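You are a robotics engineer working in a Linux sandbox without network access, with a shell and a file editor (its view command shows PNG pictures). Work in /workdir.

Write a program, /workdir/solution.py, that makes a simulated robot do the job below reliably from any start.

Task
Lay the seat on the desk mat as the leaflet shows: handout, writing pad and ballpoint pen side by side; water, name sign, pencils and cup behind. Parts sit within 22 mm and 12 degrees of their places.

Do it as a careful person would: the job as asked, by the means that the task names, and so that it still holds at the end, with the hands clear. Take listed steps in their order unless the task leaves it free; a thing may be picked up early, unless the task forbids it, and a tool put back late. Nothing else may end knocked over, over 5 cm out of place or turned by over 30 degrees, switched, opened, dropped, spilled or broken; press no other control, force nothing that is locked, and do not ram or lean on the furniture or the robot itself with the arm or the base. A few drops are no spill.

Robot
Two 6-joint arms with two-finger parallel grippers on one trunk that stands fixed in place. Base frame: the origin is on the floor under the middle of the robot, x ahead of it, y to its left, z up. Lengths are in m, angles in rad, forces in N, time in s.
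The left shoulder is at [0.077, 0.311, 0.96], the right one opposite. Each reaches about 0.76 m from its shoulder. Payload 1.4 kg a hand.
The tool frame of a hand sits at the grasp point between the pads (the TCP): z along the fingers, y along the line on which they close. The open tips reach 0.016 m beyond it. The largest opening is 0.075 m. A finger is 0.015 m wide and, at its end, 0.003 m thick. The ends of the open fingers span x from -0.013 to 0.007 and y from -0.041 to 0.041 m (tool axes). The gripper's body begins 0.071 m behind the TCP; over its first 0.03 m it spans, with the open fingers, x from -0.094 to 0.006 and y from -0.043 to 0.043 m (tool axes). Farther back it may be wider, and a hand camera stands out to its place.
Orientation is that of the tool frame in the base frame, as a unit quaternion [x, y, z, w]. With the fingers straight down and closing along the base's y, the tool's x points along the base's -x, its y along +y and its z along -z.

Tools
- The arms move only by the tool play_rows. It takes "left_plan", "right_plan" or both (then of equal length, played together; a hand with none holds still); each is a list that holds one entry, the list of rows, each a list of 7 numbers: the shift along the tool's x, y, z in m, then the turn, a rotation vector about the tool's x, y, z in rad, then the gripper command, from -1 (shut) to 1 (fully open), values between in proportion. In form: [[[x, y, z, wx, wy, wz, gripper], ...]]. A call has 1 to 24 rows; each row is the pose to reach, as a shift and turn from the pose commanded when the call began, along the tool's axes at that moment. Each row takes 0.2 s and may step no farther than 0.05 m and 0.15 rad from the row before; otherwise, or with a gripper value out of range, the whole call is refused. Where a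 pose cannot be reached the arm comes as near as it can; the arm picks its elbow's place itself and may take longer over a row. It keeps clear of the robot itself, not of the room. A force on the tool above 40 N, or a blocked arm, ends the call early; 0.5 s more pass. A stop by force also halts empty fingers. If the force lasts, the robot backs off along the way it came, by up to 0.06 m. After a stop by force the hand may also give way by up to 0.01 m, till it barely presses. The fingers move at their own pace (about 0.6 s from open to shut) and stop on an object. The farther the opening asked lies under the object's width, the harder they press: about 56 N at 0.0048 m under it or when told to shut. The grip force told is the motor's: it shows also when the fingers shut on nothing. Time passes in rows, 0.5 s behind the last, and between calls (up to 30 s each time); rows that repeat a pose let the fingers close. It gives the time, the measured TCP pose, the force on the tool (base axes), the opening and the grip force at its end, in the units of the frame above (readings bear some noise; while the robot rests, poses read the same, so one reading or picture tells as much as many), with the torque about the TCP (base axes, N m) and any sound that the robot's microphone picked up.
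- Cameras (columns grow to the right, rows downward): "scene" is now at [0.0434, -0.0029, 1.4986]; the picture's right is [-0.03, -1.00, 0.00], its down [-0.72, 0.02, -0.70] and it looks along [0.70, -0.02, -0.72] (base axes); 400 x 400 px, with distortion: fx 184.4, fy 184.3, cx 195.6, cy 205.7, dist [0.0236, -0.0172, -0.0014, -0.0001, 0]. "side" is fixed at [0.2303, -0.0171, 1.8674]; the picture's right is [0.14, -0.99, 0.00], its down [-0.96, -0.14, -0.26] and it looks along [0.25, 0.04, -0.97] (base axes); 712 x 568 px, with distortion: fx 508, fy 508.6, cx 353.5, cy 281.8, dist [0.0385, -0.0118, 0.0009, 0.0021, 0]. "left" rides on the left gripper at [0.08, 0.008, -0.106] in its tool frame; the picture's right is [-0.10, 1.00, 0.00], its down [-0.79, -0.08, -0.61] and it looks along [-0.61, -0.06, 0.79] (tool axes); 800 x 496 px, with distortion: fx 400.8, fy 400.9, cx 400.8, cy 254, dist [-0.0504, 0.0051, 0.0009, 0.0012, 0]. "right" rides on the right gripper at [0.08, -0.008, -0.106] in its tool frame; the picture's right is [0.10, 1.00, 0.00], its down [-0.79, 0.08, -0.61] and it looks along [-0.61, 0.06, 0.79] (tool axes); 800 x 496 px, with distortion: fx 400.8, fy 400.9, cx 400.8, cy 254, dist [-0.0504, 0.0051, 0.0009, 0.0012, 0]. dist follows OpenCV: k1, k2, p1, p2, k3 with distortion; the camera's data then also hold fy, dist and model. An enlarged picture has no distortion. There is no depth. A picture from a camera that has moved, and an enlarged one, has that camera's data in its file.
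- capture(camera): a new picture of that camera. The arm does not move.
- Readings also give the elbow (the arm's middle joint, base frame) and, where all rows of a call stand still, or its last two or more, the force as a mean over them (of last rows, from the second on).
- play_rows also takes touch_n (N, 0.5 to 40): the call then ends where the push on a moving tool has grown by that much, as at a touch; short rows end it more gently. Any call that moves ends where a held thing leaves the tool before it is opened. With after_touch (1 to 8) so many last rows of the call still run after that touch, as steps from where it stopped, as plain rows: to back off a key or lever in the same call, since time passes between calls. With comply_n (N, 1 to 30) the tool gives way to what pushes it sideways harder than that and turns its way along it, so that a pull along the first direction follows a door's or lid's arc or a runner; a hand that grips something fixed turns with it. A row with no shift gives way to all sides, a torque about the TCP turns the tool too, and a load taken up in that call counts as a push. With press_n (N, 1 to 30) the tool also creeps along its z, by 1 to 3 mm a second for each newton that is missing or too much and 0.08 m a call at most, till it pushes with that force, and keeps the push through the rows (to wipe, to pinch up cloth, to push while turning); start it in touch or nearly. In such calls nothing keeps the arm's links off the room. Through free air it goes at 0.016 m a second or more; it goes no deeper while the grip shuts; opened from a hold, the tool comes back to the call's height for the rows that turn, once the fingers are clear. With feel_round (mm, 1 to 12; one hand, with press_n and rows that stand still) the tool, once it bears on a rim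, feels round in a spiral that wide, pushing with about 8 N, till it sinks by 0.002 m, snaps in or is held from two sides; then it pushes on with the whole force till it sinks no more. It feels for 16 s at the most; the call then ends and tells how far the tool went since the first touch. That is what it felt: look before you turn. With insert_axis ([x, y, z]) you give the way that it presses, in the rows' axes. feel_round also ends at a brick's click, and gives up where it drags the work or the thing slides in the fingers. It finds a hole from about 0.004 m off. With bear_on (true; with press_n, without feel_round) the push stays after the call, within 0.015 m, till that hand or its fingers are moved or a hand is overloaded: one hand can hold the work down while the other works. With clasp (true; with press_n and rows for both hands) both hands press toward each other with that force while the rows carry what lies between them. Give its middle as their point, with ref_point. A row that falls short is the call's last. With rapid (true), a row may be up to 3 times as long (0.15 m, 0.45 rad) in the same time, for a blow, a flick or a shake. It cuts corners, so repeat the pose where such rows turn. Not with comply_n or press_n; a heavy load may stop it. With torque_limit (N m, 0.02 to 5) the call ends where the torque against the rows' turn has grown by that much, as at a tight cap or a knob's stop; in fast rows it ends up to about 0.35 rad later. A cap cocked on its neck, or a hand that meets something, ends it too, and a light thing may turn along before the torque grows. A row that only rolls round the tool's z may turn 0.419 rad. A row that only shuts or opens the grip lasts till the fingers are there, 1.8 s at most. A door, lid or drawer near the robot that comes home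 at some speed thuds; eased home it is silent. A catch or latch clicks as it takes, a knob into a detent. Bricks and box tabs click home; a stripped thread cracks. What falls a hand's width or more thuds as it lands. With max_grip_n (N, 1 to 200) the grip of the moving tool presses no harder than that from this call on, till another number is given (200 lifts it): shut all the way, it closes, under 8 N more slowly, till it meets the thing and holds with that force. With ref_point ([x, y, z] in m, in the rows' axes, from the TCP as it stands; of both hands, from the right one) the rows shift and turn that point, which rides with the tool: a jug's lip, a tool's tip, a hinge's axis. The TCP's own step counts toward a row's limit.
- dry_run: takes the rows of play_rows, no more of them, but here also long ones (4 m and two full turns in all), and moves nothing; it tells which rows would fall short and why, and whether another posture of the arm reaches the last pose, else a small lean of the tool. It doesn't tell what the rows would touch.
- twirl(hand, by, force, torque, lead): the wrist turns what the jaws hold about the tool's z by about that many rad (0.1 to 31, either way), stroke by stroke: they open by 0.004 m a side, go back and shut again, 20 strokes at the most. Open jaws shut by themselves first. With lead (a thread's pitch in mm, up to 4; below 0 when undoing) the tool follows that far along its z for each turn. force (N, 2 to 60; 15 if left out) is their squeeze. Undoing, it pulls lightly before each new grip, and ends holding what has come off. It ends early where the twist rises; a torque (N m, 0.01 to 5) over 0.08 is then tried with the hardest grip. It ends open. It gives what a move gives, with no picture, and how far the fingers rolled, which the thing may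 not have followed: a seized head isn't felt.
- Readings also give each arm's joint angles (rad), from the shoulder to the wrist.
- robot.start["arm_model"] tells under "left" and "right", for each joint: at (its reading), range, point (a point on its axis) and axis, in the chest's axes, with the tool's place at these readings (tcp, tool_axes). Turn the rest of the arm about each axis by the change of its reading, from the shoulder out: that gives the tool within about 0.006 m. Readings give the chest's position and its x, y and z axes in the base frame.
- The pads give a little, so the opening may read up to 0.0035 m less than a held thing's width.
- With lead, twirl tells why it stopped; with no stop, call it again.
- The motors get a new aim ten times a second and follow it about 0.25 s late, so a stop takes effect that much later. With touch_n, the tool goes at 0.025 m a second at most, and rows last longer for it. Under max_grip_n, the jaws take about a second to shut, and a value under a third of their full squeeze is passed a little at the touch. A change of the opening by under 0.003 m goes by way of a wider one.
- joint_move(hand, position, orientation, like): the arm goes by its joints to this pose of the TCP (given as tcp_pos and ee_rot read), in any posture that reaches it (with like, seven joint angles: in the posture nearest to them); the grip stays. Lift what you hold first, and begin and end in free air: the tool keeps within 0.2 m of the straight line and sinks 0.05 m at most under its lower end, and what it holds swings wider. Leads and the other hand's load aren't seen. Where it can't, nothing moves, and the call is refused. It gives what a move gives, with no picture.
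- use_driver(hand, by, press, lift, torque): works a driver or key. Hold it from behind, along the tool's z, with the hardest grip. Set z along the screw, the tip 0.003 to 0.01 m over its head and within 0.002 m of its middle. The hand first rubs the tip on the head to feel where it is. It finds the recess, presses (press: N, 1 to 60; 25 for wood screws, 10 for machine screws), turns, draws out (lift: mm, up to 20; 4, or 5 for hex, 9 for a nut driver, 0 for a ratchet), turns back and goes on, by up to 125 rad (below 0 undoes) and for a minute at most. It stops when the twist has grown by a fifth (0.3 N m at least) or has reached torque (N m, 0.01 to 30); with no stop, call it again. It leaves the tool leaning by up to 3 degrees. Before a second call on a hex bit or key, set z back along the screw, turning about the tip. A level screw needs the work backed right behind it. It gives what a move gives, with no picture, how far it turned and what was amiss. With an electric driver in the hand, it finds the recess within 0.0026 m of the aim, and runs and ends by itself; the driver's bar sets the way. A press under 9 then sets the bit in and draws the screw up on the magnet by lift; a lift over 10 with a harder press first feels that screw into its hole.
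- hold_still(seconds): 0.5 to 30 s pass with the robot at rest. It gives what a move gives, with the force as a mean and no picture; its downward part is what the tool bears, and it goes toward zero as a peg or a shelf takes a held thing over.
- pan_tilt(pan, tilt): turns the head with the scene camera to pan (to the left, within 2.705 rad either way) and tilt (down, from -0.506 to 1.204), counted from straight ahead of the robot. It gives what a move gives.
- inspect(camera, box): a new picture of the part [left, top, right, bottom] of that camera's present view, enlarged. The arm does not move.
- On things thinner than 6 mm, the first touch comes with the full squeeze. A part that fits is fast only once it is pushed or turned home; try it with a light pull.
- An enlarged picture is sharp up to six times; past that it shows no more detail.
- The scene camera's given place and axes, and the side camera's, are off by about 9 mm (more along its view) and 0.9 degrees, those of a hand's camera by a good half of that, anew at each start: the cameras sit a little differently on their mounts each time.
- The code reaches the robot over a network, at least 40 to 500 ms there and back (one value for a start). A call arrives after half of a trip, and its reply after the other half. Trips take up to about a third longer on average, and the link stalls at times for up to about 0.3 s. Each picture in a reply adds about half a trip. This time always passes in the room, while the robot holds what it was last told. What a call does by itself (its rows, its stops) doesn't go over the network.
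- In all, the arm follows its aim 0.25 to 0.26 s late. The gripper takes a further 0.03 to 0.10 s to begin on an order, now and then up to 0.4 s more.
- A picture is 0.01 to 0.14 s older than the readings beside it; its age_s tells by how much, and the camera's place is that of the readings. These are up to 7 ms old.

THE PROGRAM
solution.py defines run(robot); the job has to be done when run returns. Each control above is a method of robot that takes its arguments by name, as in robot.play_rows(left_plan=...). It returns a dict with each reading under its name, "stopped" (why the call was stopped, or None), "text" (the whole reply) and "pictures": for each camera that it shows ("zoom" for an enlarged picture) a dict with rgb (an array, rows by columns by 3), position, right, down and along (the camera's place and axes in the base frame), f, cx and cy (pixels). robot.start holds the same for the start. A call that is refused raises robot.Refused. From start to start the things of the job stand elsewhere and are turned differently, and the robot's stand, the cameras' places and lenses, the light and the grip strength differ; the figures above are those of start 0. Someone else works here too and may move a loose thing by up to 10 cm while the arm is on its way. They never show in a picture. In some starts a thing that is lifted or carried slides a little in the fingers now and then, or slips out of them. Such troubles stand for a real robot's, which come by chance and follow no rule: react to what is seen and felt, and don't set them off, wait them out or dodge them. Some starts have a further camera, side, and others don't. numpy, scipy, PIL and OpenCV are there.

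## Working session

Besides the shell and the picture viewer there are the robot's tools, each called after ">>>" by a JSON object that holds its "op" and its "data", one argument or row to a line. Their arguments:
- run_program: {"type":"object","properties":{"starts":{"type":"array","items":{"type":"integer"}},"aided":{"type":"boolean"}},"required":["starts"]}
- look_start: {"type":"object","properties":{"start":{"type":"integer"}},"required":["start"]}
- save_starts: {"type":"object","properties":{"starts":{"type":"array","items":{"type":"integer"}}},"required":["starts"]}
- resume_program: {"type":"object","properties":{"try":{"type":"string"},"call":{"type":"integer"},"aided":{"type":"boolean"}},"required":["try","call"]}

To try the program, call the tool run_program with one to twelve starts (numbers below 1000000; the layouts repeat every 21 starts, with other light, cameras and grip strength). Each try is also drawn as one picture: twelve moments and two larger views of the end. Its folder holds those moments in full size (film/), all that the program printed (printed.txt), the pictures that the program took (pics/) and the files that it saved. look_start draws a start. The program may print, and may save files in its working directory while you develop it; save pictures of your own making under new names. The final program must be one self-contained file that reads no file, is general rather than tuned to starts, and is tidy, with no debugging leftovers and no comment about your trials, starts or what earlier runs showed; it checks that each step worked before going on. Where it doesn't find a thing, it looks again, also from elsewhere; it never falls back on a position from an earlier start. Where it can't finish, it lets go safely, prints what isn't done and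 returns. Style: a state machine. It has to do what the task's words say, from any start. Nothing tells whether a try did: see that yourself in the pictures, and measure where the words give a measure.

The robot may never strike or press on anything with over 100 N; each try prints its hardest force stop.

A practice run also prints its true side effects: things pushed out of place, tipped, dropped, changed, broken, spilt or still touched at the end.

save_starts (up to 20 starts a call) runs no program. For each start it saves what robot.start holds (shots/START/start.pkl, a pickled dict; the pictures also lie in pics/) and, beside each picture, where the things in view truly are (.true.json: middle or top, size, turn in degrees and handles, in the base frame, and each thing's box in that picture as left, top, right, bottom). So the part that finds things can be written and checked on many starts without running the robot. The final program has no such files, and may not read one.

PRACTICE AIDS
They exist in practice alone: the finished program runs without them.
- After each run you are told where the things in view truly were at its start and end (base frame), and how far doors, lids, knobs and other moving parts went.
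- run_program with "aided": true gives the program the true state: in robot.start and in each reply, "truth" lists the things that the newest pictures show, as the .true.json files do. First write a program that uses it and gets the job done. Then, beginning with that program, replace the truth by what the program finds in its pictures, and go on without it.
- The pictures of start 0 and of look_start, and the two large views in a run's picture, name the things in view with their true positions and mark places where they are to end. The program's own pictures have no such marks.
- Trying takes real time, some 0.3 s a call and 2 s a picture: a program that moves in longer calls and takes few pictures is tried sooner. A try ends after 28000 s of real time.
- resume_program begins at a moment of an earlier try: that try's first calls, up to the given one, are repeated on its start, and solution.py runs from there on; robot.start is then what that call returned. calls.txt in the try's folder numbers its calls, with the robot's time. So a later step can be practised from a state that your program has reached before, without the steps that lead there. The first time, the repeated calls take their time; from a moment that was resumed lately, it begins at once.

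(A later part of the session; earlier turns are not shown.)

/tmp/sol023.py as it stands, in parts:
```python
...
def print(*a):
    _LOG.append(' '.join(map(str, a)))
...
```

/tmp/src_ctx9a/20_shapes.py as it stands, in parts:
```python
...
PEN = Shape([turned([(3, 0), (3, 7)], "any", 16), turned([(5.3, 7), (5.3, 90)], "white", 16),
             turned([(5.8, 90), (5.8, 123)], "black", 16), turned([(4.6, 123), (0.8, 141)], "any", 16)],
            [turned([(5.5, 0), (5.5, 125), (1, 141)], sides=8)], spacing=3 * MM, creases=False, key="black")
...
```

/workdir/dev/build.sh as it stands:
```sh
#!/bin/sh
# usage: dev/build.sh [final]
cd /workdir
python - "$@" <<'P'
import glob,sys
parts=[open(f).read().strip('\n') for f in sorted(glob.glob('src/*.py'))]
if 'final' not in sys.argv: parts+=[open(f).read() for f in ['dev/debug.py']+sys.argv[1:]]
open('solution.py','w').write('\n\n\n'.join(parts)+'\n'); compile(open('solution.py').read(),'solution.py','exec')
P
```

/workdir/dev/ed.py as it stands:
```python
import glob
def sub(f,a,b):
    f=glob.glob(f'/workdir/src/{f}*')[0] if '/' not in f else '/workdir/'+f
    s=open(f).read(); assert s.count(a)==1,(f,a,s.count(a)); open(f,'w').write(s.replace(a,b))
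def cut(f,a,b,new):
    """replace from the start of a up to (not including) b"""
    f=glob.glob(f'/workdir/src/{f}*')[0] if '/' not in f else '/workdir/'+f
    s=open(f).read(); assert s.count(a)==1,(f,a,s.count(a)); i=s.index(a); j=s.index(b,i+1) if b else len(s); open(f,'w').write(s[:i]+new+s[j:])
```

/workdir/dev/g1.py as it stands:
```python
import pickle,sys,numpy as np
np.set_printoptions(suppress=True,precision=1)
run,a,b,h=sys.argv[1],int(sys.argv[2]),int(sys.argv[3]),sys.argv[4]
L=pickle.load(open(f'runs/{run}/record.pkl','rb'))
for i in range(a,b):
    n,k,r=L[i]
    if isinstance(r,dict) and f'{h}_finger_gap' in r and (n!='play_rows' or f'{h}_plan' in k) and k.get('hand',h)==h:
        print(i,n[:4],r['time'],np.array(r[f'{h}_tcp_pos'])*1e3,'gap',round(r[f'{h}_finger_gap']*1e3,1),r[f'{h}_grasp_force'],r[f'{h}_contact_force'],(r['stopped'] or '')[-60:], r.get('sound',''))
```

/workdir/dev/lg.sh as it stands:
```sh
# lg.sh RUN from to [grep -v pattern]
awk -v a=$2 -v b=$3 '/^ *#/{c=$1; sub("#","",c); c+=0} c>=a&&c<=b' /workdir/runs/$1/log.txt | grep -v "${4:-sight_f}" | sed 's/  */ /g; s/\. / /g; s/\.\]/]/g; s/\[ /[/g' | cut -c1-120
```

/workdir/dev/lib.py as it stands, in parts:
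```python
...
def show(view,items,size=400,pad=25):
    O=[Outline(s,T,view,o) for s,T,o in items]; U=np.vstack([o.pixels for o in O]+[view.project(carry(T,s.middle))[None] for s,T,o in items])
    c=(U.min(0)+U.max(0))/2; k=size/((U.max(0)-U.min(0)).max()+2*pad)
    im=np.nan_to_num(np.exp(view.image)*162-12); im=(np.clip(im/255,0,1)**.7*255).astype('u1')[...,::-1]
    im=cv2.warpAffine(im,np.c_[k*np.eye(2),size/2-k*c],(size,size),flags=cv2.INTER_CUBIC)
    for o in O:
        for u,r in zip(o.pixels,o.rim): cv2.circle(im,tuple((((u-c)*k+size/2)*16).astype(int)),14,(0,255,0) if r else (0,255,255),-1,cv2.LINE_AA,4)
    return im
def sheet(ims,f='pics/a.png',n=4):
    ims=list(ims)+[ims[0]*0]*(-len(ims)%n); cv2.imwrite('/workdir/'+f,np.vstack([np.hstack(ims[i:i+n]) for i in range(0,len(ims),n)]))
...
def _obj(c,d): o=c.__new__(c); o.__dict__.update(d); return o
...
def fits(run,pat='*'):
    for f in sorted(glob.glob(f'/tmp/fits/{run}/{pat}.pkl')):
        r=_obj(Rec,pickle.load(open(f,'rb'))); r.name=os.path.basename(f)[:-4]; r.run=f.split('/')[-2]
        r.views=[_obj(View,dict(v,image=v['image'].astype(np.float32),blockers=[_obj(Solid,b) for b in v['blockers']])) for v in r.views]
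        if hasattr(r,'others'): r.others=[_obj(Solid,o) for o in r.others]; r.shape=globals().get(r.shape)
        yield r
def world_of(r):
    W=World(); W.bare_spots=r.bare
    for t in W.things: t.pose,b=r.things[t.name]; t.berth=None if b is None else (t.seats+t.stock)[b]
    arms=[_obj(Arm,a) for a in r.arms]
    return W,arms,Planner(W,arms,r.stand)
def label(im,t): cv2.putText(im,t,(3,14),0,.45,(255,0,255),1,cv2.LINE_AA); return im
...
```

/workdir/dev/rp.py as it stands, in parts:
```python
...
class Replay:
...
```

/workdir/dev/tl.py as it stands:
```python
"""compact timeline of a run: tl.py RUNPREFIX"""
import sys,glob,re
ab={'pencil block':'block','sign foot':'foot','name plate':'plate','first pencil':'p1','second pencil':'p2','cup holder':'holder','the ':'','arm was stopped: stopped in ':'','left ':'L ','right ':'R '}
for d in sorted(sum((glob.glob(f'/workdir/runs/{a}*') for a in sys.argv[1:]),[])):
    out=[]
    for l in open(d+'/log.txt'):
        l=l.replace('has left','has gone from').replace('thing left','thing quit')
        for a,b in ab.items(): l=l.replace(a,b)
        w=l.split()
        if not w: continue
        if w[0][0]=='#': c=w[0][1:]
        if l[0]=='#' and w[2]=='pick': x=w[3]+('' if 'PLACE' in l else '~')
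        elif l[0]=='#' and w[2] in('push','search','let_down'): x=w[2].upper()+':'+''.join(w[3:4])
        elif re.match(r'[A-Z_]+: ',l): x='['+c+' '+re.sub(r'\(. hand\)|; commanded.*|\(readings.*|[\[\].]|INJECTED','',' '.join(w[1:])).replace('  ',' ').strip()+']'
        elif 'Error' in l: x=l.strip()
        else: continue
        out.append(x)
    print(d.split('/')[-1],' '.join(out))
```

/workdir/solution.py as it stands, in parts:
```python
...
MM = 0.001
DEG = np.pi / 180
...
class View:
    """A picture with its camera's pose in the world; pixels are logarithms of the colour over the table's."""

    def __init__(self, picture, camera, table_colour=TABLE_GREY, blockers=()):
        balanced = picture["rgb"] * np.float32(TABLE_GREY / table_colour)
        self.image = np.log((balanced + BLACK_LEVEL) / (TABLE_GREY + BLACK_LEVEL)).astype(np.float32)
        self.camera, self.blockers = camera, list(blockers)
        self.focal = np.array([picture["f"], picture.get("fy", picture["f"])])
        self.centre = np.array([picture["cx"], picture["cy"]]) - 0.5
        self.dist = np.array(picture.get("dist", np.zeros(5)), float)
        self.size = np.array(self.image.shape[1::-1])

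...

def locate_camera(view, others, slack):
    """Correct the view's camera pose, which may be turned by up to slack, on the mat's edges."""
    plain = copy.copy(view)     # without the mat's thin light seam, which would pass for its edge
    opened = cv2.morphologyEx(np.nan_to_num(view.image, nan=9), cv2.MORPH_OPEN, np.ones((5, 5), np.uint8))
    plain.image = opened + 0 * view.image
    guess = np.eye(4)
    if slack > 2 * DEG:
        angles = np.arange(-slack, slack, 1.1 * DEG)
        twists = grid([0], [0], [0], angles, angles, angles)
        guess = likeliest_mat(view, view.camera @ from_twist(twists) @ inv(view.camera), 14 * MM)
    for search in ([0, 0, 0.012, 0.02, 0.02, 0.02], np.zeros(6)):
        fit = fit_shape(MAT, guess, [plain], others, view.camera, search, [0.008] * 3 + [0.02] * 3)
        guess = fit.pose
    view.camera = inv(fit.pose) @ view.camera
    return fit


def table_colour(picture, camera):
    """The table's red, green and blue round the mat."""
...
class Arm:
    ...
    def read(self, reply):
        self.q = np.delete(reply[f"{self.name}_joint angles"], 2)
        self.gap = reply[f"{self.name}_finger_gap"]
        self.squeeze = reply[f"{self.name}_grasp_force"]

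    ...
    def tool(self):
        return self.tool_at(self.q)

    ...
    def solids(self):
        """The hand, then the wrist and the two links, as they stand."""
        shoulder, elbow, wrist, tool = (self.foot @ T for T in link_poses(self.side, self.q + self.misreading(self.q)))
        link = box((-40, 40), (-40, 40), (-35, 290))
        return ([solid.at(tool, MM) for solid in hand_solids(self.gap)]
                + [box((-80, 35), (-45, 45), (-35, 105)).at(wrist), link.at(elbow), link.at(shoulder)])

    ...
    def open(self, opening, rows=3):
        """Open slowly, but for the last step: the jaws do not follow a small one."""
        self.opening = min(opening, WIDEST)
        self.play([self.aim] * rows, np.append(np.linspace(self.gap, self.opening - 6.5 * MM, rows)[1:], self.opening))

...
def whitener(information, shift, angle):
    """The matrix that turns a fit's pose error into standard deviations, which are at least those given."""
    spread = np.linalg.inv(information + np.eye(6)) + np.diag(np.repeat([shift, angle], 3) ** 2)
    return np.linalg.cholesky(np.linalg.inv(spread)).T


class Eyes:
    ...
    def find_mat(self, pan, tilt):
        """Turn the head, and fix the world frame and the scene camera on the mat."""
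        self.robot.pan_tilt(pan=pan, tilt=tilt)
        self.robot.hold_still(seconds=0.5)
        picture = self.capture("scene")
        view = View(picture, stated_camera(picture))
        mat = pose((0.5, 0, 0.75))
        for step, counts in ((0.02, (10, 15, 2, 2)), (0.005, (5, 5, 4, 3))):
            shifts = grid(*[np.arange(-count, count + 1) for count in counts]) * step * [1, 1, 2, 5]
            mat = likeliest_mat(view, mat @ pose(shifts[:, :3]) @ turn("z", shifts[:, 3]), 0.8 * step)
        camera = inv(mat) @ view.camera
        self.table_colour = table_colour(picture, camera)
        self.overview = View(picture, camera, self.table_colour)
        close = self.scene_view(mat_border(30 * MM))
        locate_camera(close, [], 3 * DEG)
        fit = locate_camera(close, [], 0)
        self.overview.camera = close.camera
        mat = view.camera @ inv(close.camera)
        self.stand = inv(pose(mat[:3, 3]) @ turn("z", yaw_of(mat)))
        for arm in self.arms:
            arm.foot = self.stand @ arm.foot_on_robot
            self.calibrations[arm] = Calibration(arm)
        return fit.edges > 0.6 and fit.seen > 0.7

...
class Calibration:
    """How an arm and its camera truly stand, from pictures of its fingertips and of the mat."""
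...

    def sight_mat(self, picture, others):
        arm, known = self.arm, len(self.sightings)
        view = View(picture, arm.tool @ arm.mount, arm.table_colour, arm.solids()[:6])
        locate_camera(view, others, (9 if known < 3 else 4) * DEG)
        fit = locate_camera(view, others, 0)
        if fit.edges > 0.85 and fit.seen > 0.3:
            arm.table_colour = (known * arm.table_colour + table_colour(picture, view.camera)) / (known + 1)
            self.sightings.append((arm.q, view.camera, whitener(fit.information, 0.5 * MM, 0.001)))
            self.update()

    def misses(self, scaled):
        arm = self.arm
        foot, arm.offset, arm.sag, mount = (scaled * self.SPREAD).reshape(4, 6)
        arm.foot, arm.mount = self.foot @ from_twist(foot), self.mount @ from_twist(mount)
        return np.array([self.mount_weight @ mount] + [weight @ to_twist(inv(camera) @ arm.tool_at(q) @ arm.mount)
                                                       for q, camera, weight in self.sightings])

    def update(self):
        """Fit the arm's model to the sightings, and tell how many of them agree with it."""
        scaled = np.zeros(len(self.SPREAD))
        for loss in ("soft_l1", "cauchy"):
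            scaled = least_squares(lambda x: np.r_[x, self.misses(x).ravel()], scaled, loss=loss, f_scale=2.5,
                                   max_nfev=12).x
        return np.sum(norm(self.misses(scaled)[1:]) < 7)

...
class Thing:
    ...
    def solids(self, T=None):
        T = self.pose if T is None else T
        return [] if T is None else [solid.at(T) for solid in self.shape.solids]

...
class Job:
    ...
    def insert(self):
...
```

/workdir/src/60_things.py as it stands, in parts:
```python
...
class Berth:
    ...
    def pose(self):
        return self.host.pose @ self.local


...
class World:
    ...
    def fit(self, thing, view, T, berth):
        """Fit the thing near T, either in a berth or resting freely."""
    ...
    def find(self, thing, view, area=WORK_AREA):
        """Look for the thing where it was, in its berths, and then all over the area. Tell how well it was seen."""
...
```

View /workdir/pics/a.png

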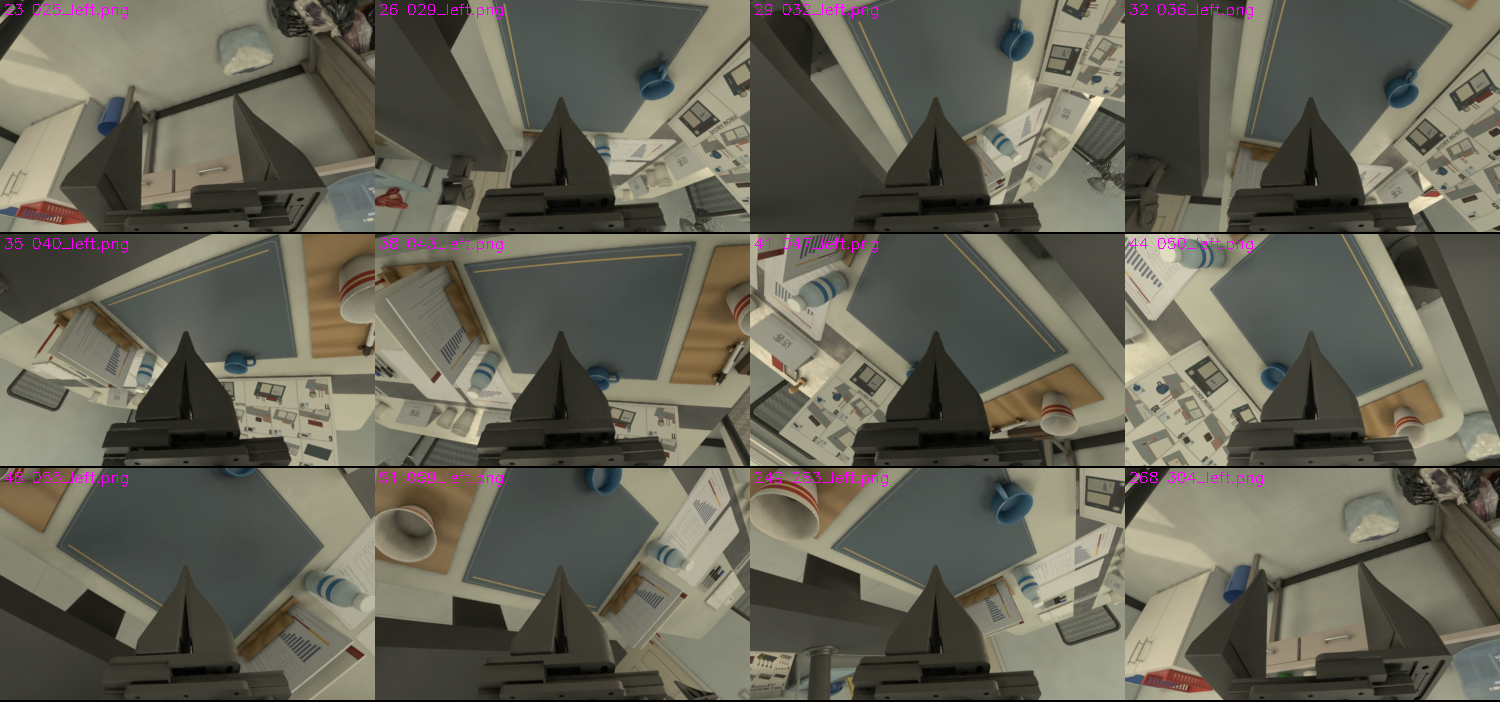

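```bash
cd /workdir && cat dev/rp.py; cat > dev/v10.py <<'P'
from lib import *
ims=[]
for r in fits('034_start235','*PEN'):
    ims.append(label(show(r.views[0],[(PEN,r.fit['pose'] if isinstance(r.fit,dict) else r.fit[0],[])],375,60),r.name))
for c in ('0396','0423','0449'):
  for r in fits('034_start235',c+'*survey'):
    W,arms,P=world_of(r); v=r.views[0]; p=W.parts[2]; q=W.find(p,v)
    ims.append(label(show(v,[(PEN,p.pose,[])],375),r.name+' %.2f'%q)); print(p.pose[:3,2],p.middle)
sheet(ims)
P
python dev/v10.py
```

```text
"""replay a run with ITS OWN solution.py; dumps every logged fit + surveys to /tmp/fits/<run>/ for offline study"""
import glob,json,pickle,sys,os,io,contextlib,cv2,numpy as np
def pics(d):
    fs=sorted(glob.glob(d+'/pics/*.png'),key=lambda f:int(os.path.basename(f).split('_')[0]))
    return [f for f in fs if not os.path.basename(f).startswith('000')]
class Replay:
    replay=True
    class Refused(Exception): pass
    def __init__(s,d):
        s.log=pickle.load(open(d+'/record.pkl','rb')); s.i=1; s.files=iter(pics(d)); s.start=s.log[0][2]
        for k,p in s.start['pictures'].items(): p['rgb']=cv2.imread(f'{d}/pics/000_{k}.png')[...,::-1].copy()
    def __getattr__(s,name):
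        def call(**kw):
            n,k,r=s.log[s.i]; assert n==name,('diverged',s.i,n,name); s.i+=1
            if isinstance(r,str): raise s.Refused(r)
            return dict(r,pictures={c:dict(p,rgb=cv2.imread(next(s.files))[...,::-1].copy()) for c,p in r['pictures'].items()})
        return call
if __name__=='__main__':
  for run in sys.argv[1:]:
    d='/workdir/runs/'+run; out='/tmp/fits/'+run; os.system(f'rm -rf {out}; mkdir -p {out}')
    G={'__name__':'__main__'}; exec(compile(open(d+'/solution.py').read(),'solution.py','exec'),G); R=Replay(d); cnt=[0]
    def pv(v): return dict(vars(v),image=v.image.astype(np.float16),blockers=[vars(b) for b in v.blockers])
    def state():
        J=G['_R'][1]
        return dict(things={t.name:(t.pose,None if not t.berth else (t.seats+t.stock).index(t.berth)) for t in J.world.things},stand=J.eyes.stand,bare=J.world.bare_spots,
                    arms=[{k:v for k,v in vars(a).items() if k not in('robot',)} for a in J.arms])
    def dump(kind,**k): cnt[0]+=1; pickle.dump(dict(k,**state()),open(f'{out}/{R.i:04d}_{cnt[0]:03d}_{kind}.pkl','wb'))
    G['_HOOK'][0]=lambda who,shape,T,views,others,frame,search,sigma,fit: dump(f'{who}_{G["_SHAPES"].get(id(shape))}',shape=G['_SHAPES'].get(id(shape)),T=T,views=[pv(v) for v in views],others=[vars(o) for o in others],frame=frame,search=search,sigma=sigma,pose=fit.pose)
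    sv=G['World'].survey
    def survey(self,view,*a): dump('survey',views=[pv(view)]); return sv(self,view,*a)
    G['World'].survey=survey
    buf=io.StringIO()
    with contextlib.redirect_stdout(buf): G['run'](R)
    print(run,R.i,'of',len(R.log),'same' if buf.getvalue().strip()==open(d+('/log.txt' if os.path.exists(d+'/log.txt') else '/printed.txt')).read().strip() else buf.getvalue()[-200:])Traceback (most recent call last):
  File "/workdir/dev/v10.py", line 4, in <module>
    ims.append(label(show(r.views[0],[(PEN,r.fit['pose'] if isinstance(r.fit,dict) else r.fit[0],[])],375,60),r.name))
                                                                       ^^^^^
AttributeError: 'Rec' object has no attribute 'fit'
```

```bash
cd /workdir && sed -i "s/r.fit\['pose'\] if isinstance(r.fit,dict) else r.fit\[0\]/r.pose/; s/'\*PEN'):/'*PEN'):\n  if r.name[5:8] not in ('018','026'):/; s/('0396','0423','0449')/('0022','0337','0423','0449')/" dev/v10.py && sed -i "s/q=W.find(p,v)/W.survey(v); q=W.find(p,v)/" dev/v10.py && python dev/v10.py
```

```text
[ 1.    0.01 -0.  ] [0.09 0.34 0.02]
[ 1.    0.01 -0.  ] [0.09 0.34 0.02]
[ 0.86 -0.5   0.  ] [-0.03  0.09  0.01]
[ 1.  0. -0.] [-0.04 -0.17  0.01]
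```

View /workdir/pics/a.png

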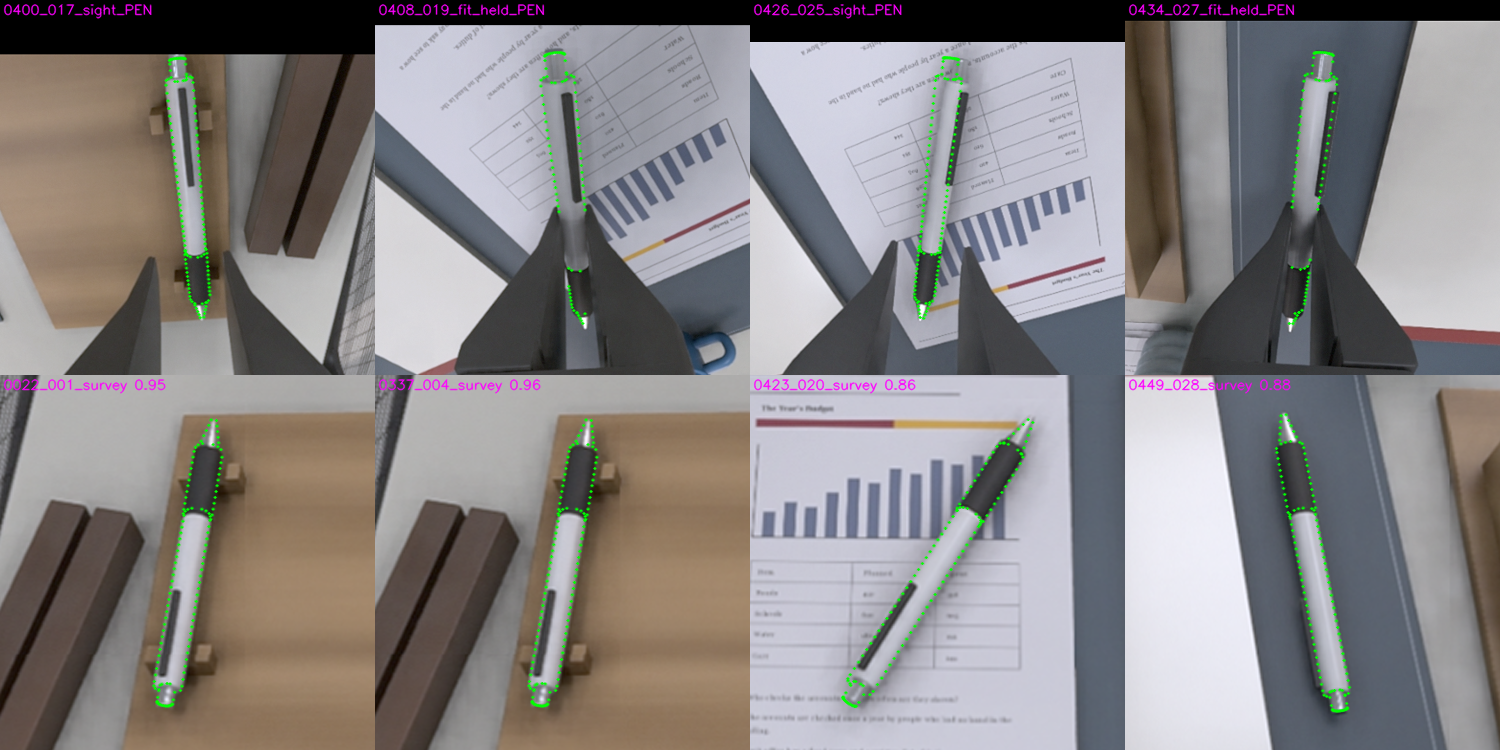

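```bash
cd /workdir && cat > dev/c1.py <<'P'
"""replay the first calibration; compare first-sighting fits with and without a white balance from the picture itself"""
import sys,io,contextlib; sys.path.insert(0,'dev')
from rp import *
class Stop(BaseException): pass
for run in sys.argv[1:]:
    d='/workdir/runs/'+run; G={'__name__':'__main__'}; exec(compile(open(d+'/solution.py').read(),'solution.py','exec'),G); R=Replay(d)
    old=G['Calibration'].sight_mat; out=[]
    def new(self,picture,others):
        arm=self.arm; o=[]
        if len(self.sightings)<1:
          for mode in range(2):
            cam=arm.tool@arm.mount; tc=G['table_colour'](picture,cam) if mode else 150.
            v=G['View'](picture,cam,tc,arm.solids()[:6]); G['locate_camera'](v,others,9*G['DEG']); f=G['locate_camera'](v,others,0)
            o.append('%.2f'%f.edges)
          out.append('/'.join(o)+str(tc.round().astype(int)).replace(' ',',')+str(G['table_colour'](picture,v.camera).round().astype(int)).replace(' ',','))
        if len(out)>=9 or (arm.name=='right' and self.sightings): raise Stop
        old(self,picture,others)
    G['Calibration'].sight_mat=new
    try:
        with contextlib.redirect_stdout(io.StringIO()): G['run'](R)
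    except Stop: pass
    print(run[-3:],*out,flush=True)
P
(python dev/c1.py 034_start23{5,0,1,2,3,4} > /tmp/o1 2>&1 & python dev/c1.py 034_start2{36,37,38,39,40,41} > /tmp/o2 2>&1; wait); cat /tmp/o1 /tmp/o2; sed -n 1,22p src/20_shapes.py
```

```text
235 0.80/0.92[69,73,67][138,136,107] 0.57/0.95[124,121,,95][138,135,106] 0.49/0.86[89,88,71][131,126,,98] 0.42/0.63[83,84,72][142,138,108] 0.50/0.93[110,105,,83][128,125,,98] 0.66/0.88[108,105,,84][127,124,,97] 0.65/0.96[110,109,,88][146,142,113] 0.56/0.63[104,101,,80][123,120,,95] 0.66/1.00[90,88,71][125,121,,96]
230 0.95/0.86[120,121,108][120,121,108] 0.77/0.93[106,106,105][166,161,144] 0.91/0.59[53,61,61][117,115,101]
231 0.96/0.96[129,122,110][153,143,131] 0.46/0.43[57,53,54][109,105,,95] 0.96/0.96[56,58,58][115,112,100]
232 1.00/1.00[122,122,114][124,123,116] 0.99/0.99[114,126,125][116,128,129]
233 0.97/0.97[165,167,151][166,169,152] 1.00/1.00[145,146,133][144,146,134]
234 0.85/0.86[113,112,109][139,138,130] 0.63/0.63[92,87,71][129,128,121] 0.87/0.87[84,81,87][113,112,105]
236 0.94/0.94[127,131,124][131,134,127] 0.73/0.74[108,106,,97][115,114,103] 0.95/0.95[98,96,87][110,108,,98]
237 0.99/0.99[128,125,114][129,127,116] 1.00/1.00[124,123,116][123,122,115]
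238 0.94/0.93[112,112,103][144,141,129] 0.92/0.97[127,111,,93][140,123,101]
239 0.98/0.98[116,110,101][117,111,102] 0.70/0.69[90,83,79][120,115,108] 0.95/0.94[107,,92,,91][164,156,146]
240 0.98/0.98[134,134,127][145,145,137] 1.00/0.99[,95,,98,105][150,148,139]
241 0.98/0.98[162,158,147][170,166,155] 0.93/0.94[76,77,80][168,162,148]
# ---------------------------------------------------------------- what the things look like

# Ranges of brightness, red over green and blue over green: logarithms, relative to the table.
COLOURS = {
    "any": [(-9, 9), (-9, 9), (-9, 9)],
    "mat": [(-2.4, -0.35), (-0.35, 0.03), (0.0, 0.4)],
    "walnut": [(-2.1, -0.45), (0.09, 0.28), (-0.16, 0.02)],
    "oak": [(-1.9, -0.05), (0.13, 0.29), (-0.36, -0.13)],
    "red": [(-1.6, -0.1), (0.42, 1.3), (-0.32, 0.08)],
    "wine": [(-1.6, -0.1), (0.2, 1.0), (-0.15, 0.12)],
    "blue": [(-1.7, -0.1), (-0.9, -0.23), (0.22, 0.52)],
    "water": [(-0.5, 0.3), (-0.15, -0.06), (0.06, 0.14)],
    "white": [(-0.6, 0.9), (-0.04, 0.06), (-0.02, 0.1)],
    "black": [(-2.6, -0.7), (-0.04, 0.08), (-0.07, 0.08)],
}
COLOUR_NAMES = list(COLOURS)
COLOUR_RANGES = np.array(list(COLOURS.values()), np.float32)


class Shape:
    """A thing's look (coloured convex skins, round holes) and its bulk (solids).
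```

```bash
cd /workdir && python - <<'P'
import sys; sys.path.insert(0,'dev')
from ed import *
cut('50','    def sight_mat(self','    def misses','''    def sight_mat(self, picture, others):
        arm, known = self.arm, len(self.sightings)
        for _ in range(1 if known else 2):      # the first time round only finds the camera's colour cast
            view = View(picture, arm.tool @ arm.mount, arm.table_colour, arm.solids()[:6])
            locate_camera(view, others, (9 if known < 3 else 4) * DEG)
            fit = locate_camera(view, others, 0)
            is_clear = fit.edges > 0.85 and fit.seen > 0.3
            if is_clear or (fit.seen > 0.3 and not known):
                arm.table_colour = (known * arm.table_colour + table_colour(picture, view.camera)) / (known + 1)
        if is_clear:
            self.sightings.append((arm.q, view.camera, whitener(fit.information, 0.5 * MM, 0.001)))
            self.update()

''')
P
cat > dev/c2.py <<'P'
"""replay calibrations of recorded runs, feeding a copy of each picture to the CURRENT Calibration"""
import sys,io,contextlib,copy; sys.path.insert(0,'dev')
from rp import *
import lib
class Stop(BaseException): pass
for run in sys.argv[1:]:
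    d='/workdir/runs/'+run; G={'__name__':'__main__'}; exec(compile(open(d+'/solution.py').read(),'solution.py','exec'),G); R=Replay(d)
    old=G['Calibration'].sight_mat; out={}; C={}
    def new(self,picture,others):
        arm=self.arm
        if arm.name not in C: C[arm.name]=lib.Calibration(lib._obj(lib.Arm,dict(vars(arm)))); out[arm.name]=''
        if len(out[arm.name])>=9: raise Stop
        c=C[arm.name]; c.arm.q,c.arm.gap=arm.q,arm.gap; n=len(c.sightings); c.sight_mat(picture,others); m=len(self.sightings)
        old(self,picture,others)
        out[arm.name]+='-oN+'[(len(c.sightings)-n)*2+len(self.sightings)-m]
        if len(out.get('right',''))>=9: raise Stop
    G['Calibration'].sight_mat=new
    try:
        with contextlib.redirect_stdout(io.StringIO()): G['run'](R)
    except Stop: pass
    print(run[-3:],out,flush=True)
P
(timeout 560 python dev/c2.py 034_start23{5,0,1,4} > /tmp/o1 2>&1 & timeout 560 python dev/c2.py 034_start2{36,39,40,41} > /tmp/o2 2>&1; wait); cat /tmp/o1 /tmp/o2; grep -h agree runs/03[24]_start*/log.txt | awk '{printf "%s/%s ",$2,$4}'; for s in 230 231 232 233 234 236 238 239 240 241; do python dev/tl.py 034_start$s; done
```

```text
235 {'left': '-NNNNNNNN'}
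230 {'left': '+-+++++++', 'right': '-++++++++'}
231 {'left': '+++++++++', 'right': '-++++++++'}
234 {'left': 'oN+NNN+++'}
236 {'left': '+++++++++', 'right': '-++++++++'}
239 {'left': '+++++++++', 'right': '-++++++++'}
240 {'left': '+++++++++', 'right': '+++++++++'}
241 {'left': '+++++++++', 'right': '+++++++++'}
9/9 9/9 9/9 9/9 9/9 8/8 9/9 9/9 9/9 9/9 9/9 9/9 8/8 6/6 9/9 8/9 9/9 8/8 9/9 8/8 8/8 8/8 9/9 9/9 8/8 8/8 9/9 8/8 9/9 9/9 9/9 9/9 4/5 the/hand's 13/14 7/7 the/hand's the/hand's the/hand's the/hand's the/hand's the/hand's 5/5 the/hand's 14/14 8/8 9/9 8/8 9/9 9/9 9/9 9/9 9/9 8/8 9/9 9/9 9/9 9/9 034_start230 foot~ holder~ handout pad pen foot plate~ plate bottle block p1 p2 holder cup
034_start231 foot~ block~ holder~ handout pad pen foot plate~ plate PUSH:foot bottle~ bottle block p1 p2 holder cup
034_start232 block~ holder~ handout pad pen foot plate PUSH:foot bottle block p1 p2 holder cup
034_start233 foot~ holder~ handout pad pen~ pen foot plate~ plate PUSH:foot bottle block p1 p2 holder cup
034_start234 [27 L hand's pictures of mat do not agree] foot~ handout pad pen~ pen foot holder~ plate~ plate PUSH:foot bottle block p1 p2 holder cup
034_start236 foot~ handout pad pen~ block~ pen foot plate~ plate PUSH:foot holder~ bottle block p1 p2 holder cup [548 R row 4 : held thing quit tool]
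034_start238 holder~ handout pad pen foot plate~ plate bottle~ bottle block p1 p2 holder cup
034_start239 SEARCH:block foot~ holder~ handout [169 handout has gone from fingers] [170 L arm was stopped: stopped : held thing quit tool] PUSH:handout pad pen foot plate~ plate bottle~ bottle block~ block p1 p2 holder~ holder cup [630 L row 4 : held thing quit tool]
034_start240 holder~ handout pad pen~ block~ pen PUSH:foot foot plate~ plate PUSH:foot bottle block p1 p2 holder cup
034_start241 holder~ handout pad pen PUSH:foot PUSH:foot foot plate~ plate PUSH:foot bottle block p1 p2 holder cup
```

```bash
cd /workdir && sh dev/lg.sh 034_start236 540 610 'fit_freely\|withdraw\|look' | head -30; python dev/g1.py 034_start236 552 585 right; sh dev/lg.sh 034_start239 625 700 'fit_freely\|withdraw\|look' | head -30;  python dev/g1.py 034_start239 640 670 left; cat dev/tl.py | head -20
```

```text
#544 t851 choose off [2 1 0] False
#544 t851 pick cup right h60t71>h33t70 PLACE [-82 307 5]>[119 -149 6]
 #548 sight CUP 82/78/85 -2 7 0 0 0 1
 #548 sight CUP 100/83/83 2 8 -3 0 0 2
PICK: the right arm was stopped: stopped in row 4 (right hand): the held thing left the tool; the commanded pose is now 
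#553 t874 recover 
#568 t880 redirect 
#568 t880 carry gap 59.6
#569 t894 insert 
 #579 sight HOLDER 0/0/0 0 0 0 0 0 0
 #579 sight HOLDER 0/0/0 0 0 0 0 0 0
 #579 sight HOLDER 71/56/81 0 0 0 0 0 0
 #579 sight HOLDER 71/56/81 1 -1 8 0 0 0
 #579 sight HOLDER 95/60/50 2 2 0 0 0 0
 #579 sight HOLDER 94/57/51 2 4 -5 0 0 0
 #579 sight HOLDER 82/60/85 0 0 0 0 0 0
 #579 sight HOLDER 89/60/85 -1 2 -5 0 0 0
 #579 fit_held CUP 83/77/77 11 -4 9 -1 0 3
 lag insert -0.2 -0.3 0.8
 #588 sight HOLDER 0/0/0 0 0 0 0 0 0
 #588 sight HOLDER 0/0/0 0 0 0 0 0 0
 #588 sight HOLDER 91/65/51 1 0 0 0 0 0
 #588 sight HOLDER 68/64/51 3 -3 14 0 0 0
 #588 sight HOLDER 72/75/84 -1 -1 0 0 0 0
 #588 sight HOLDER 81/74/85 0 0 -2 0 0 0
 #588 sight HOLDER 85/67/50 2 2 0 0 0 0
 #588 sight HOLDER 86/71/49 1 1 -2 0 0 0
 #588 fit_held CUP 73/80/73 0 2 0 0 2 0
 lag enter -0.5 0.2 -0.6
 lag enter -0.1 -0.4 0.8
552 play 873.6 [423.1 329.8 847.2] gap 59.8 3.1 [-0.2, 0.8, 0.9] ng left the tool; the commanded pose is now the measured one 
553 hold 874.7 [423.1 329.8 847.2] gap 59.6 2.9 [0.2, 0.4, 0.1]  
554 hold 875.9 [423.1 329.8 847.1] gap 59.6 3.7 [-0.4, 0.3, 0.8]  
556 play 878.8 [423.9 328.8 896.6] gap 59.6 2.8 [2.7, 4.1, -2.4]  
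557 join 879.6 [423.5 328.7 895.9] gap 59.6 3.0 [2.4, 3.8, 0.0]  
568 play 893.5 [ 628.4 -120.9  875.5] gap 59.6 2.8 [-3.7, -1.1, 1.3]  
569 play 894.7 [ 629.1 -120.6  867.6] gap 59.6 3.3 [-1.1, -1.1, 1.8]  
570 hold 895.9 [ 629.  -120.6  867.7] gap 59.6 3.3 [-0.6, -1.8, 0.7]  
574 hold 902.6 [ 628.9 -120.6  867.3] gap 59.6 2.8 [-0.7, 0.8, 1.0]  
577 hold 907.6 [ 628.9 -120.6  867.2] gap 59.6 3.0 [-0.3, -0.1, 1.2]  
579 play 910.4 [ 622.4 -117.6  874.9] gap 59.6 3.0 [-0.6, -0.9, -3.7]  
580 hold 911.6 [ 622.7 -118.3  874.7] gap 59.6 3.2 [-0.4, -0.2, -0.5]  
583 hold 913.2 [ 622.7 -118.3  874.8] gap 59.6 3.0 [-0.5, 0.1, -1.2]  
#627 t897 choose off [5 4 -0] False
#627 t897 pick cup left h90t60>h15t60 PLACE [-146 337 5]>[122 -146 6]
 #630 sight CUP 97/84/87 3 4 0 0 0 0
 #630 sight CUP 97/83/87 3 4 0 0 0 0
PICK: the left arm was stopped: stopped in row 4 (left hand): the held thing left the tool; the commanded pose is now th
#635 t916 recover 
#652 t922 redirect 
#652 t922 carry gap 60.2
#653 t934 insert 
 #663 sight HOLDER 0/0/0 0 0 0 0 0 0
 #663 sight HOLDER 0/0/0 0 0 0 0 0 0
 #663 sight HOLDER 0/0/0 0 0 0 0 0 0
 #663 sight HOLDER 0/0/0 0 0 0 0 0 0
 #663 sight HOLDER 81/65/77 2 1 0 0 0 0
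 #663 sight HOLDER 96/63/78 2 3 -5 0 0 0
 #663 sight HOLDER 83/75/84 0 0 0 0 0 0
 #663 sight HOLDER 83/75/84 0 3 -6 0 0 0
 #663 fit_held CUP 80/77/74 2 1 4 -1 -2 2
 lag insert -0.9 0.6 2.2
 #672 sight HOLDER 99/36/10 1 2 0 0 0 0
 #672 sight HOLDER 100/34/10 2 3 -3 0 0 0
 #672 sight HOLDER 0/0/0 4 -1 0 0 0 0
 #672 sight HOLDER 89/75/11 1 0 5 0 0 0
 #672 sight HOLDER 83/76/83 1 0 0 0 0 0
 #672 sight HOLDER 87/77/83 0 3 -6 0 0 0
 #672 sight HOLDER 84/64/77 3 0 0 0 0 0
 #672 sight HOLDER 94/63/78 3 1 -5 0 0 0
 #672 fit_held CUP 79/78/77 0 -1 -1 0 0 0
 lag enter -1.0 1.5 0.3
 lag enter -0.5 1.0 -0.1
652 play 933.9 [568.  -33.5 895. ] gap 60.2 2.5 [-3.2, 3.5, -0.4]  
653 play 935.0 [567.8 -34.  886.6] gap 60.1 2.8 [-2.7, 2.7, 0.7]  
654 hold 936.2 [567.9 -33.9 886.6] gap 60.1 2.6 [-2.4, 2.6, 0.6]  
658 hold 941.5 [567.9 -34.  886.6] gap 60.1 2.6 [-1.9, 1.5, 1.0]  
661 hold 944.9 [568.  -34.  886.6] gap 60.1 3.3 [-1.8, 0.9, 0.2]  
663 play 947.4 [566.5 -35.3 884.3] gap 60.1 3.5 [6.5, -8.0, -1.7]  
664 hold 948.5 [566.4 -35.2 883.8] gap 60.1 2.8 [3.9, -2.8, 0.4]  
667 hold 949.8 [566.4 -35.2 883.8] gap 60.1 3.0 [2.9, -3.4, -0.8]  
"""compact timeline of a run: tl.py RUNPREFIX"""
import sys,glob,re
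ab={'pencil block':'block','sign foot':'foot','name plate':'plate','first pencil':'p1','second pencil':'p2','cup holder':'holder','the ':'','arm was stopped: stopped in ':'','left ':'L ','right ':'R '}
for d in sorted(sum((glob.glob(f'/workdir/runs/{a}*') for a in sys.argv[1:]),[])):
    out=[]
    for l in open(d+'/log.txt'):
        l=l.replace('has left','has gone from').replace('thing left','thing quit')
        for a,b in ab.items(): l=l.replace(a,b)
        w=l.split()
        if not w: continue
        if w[0][0]=='#': c=w[0][1:]
        if l[0]=='#' and w[2]=='pick': x=w[3]+('' if 'PLACE' in l else '~')
        elif l[0]=='#' and w[2] in('push','search','let_down'): x=w[2].upper()+':'+''.join(w[3:4])
        elif re.match(r'[A-Z_]+: ',l): x='['+c+' '+re.sub(r'\(. hand\)|; commanded.*|\(readings.*|[\[\].]|INJECTED','',' '.join(w[1:])).replace('  ',' ').strip()+']'
        elif 'Error' in l: x=l.strip()
        else: continue
        out.append(x)
    print(d.split('/')[-1],' '.join(out))
```

```bash
cd /workdir && sh dev/build.sh && cp -r src /tmp/src_ctx10a
```

```text
(no output)
```

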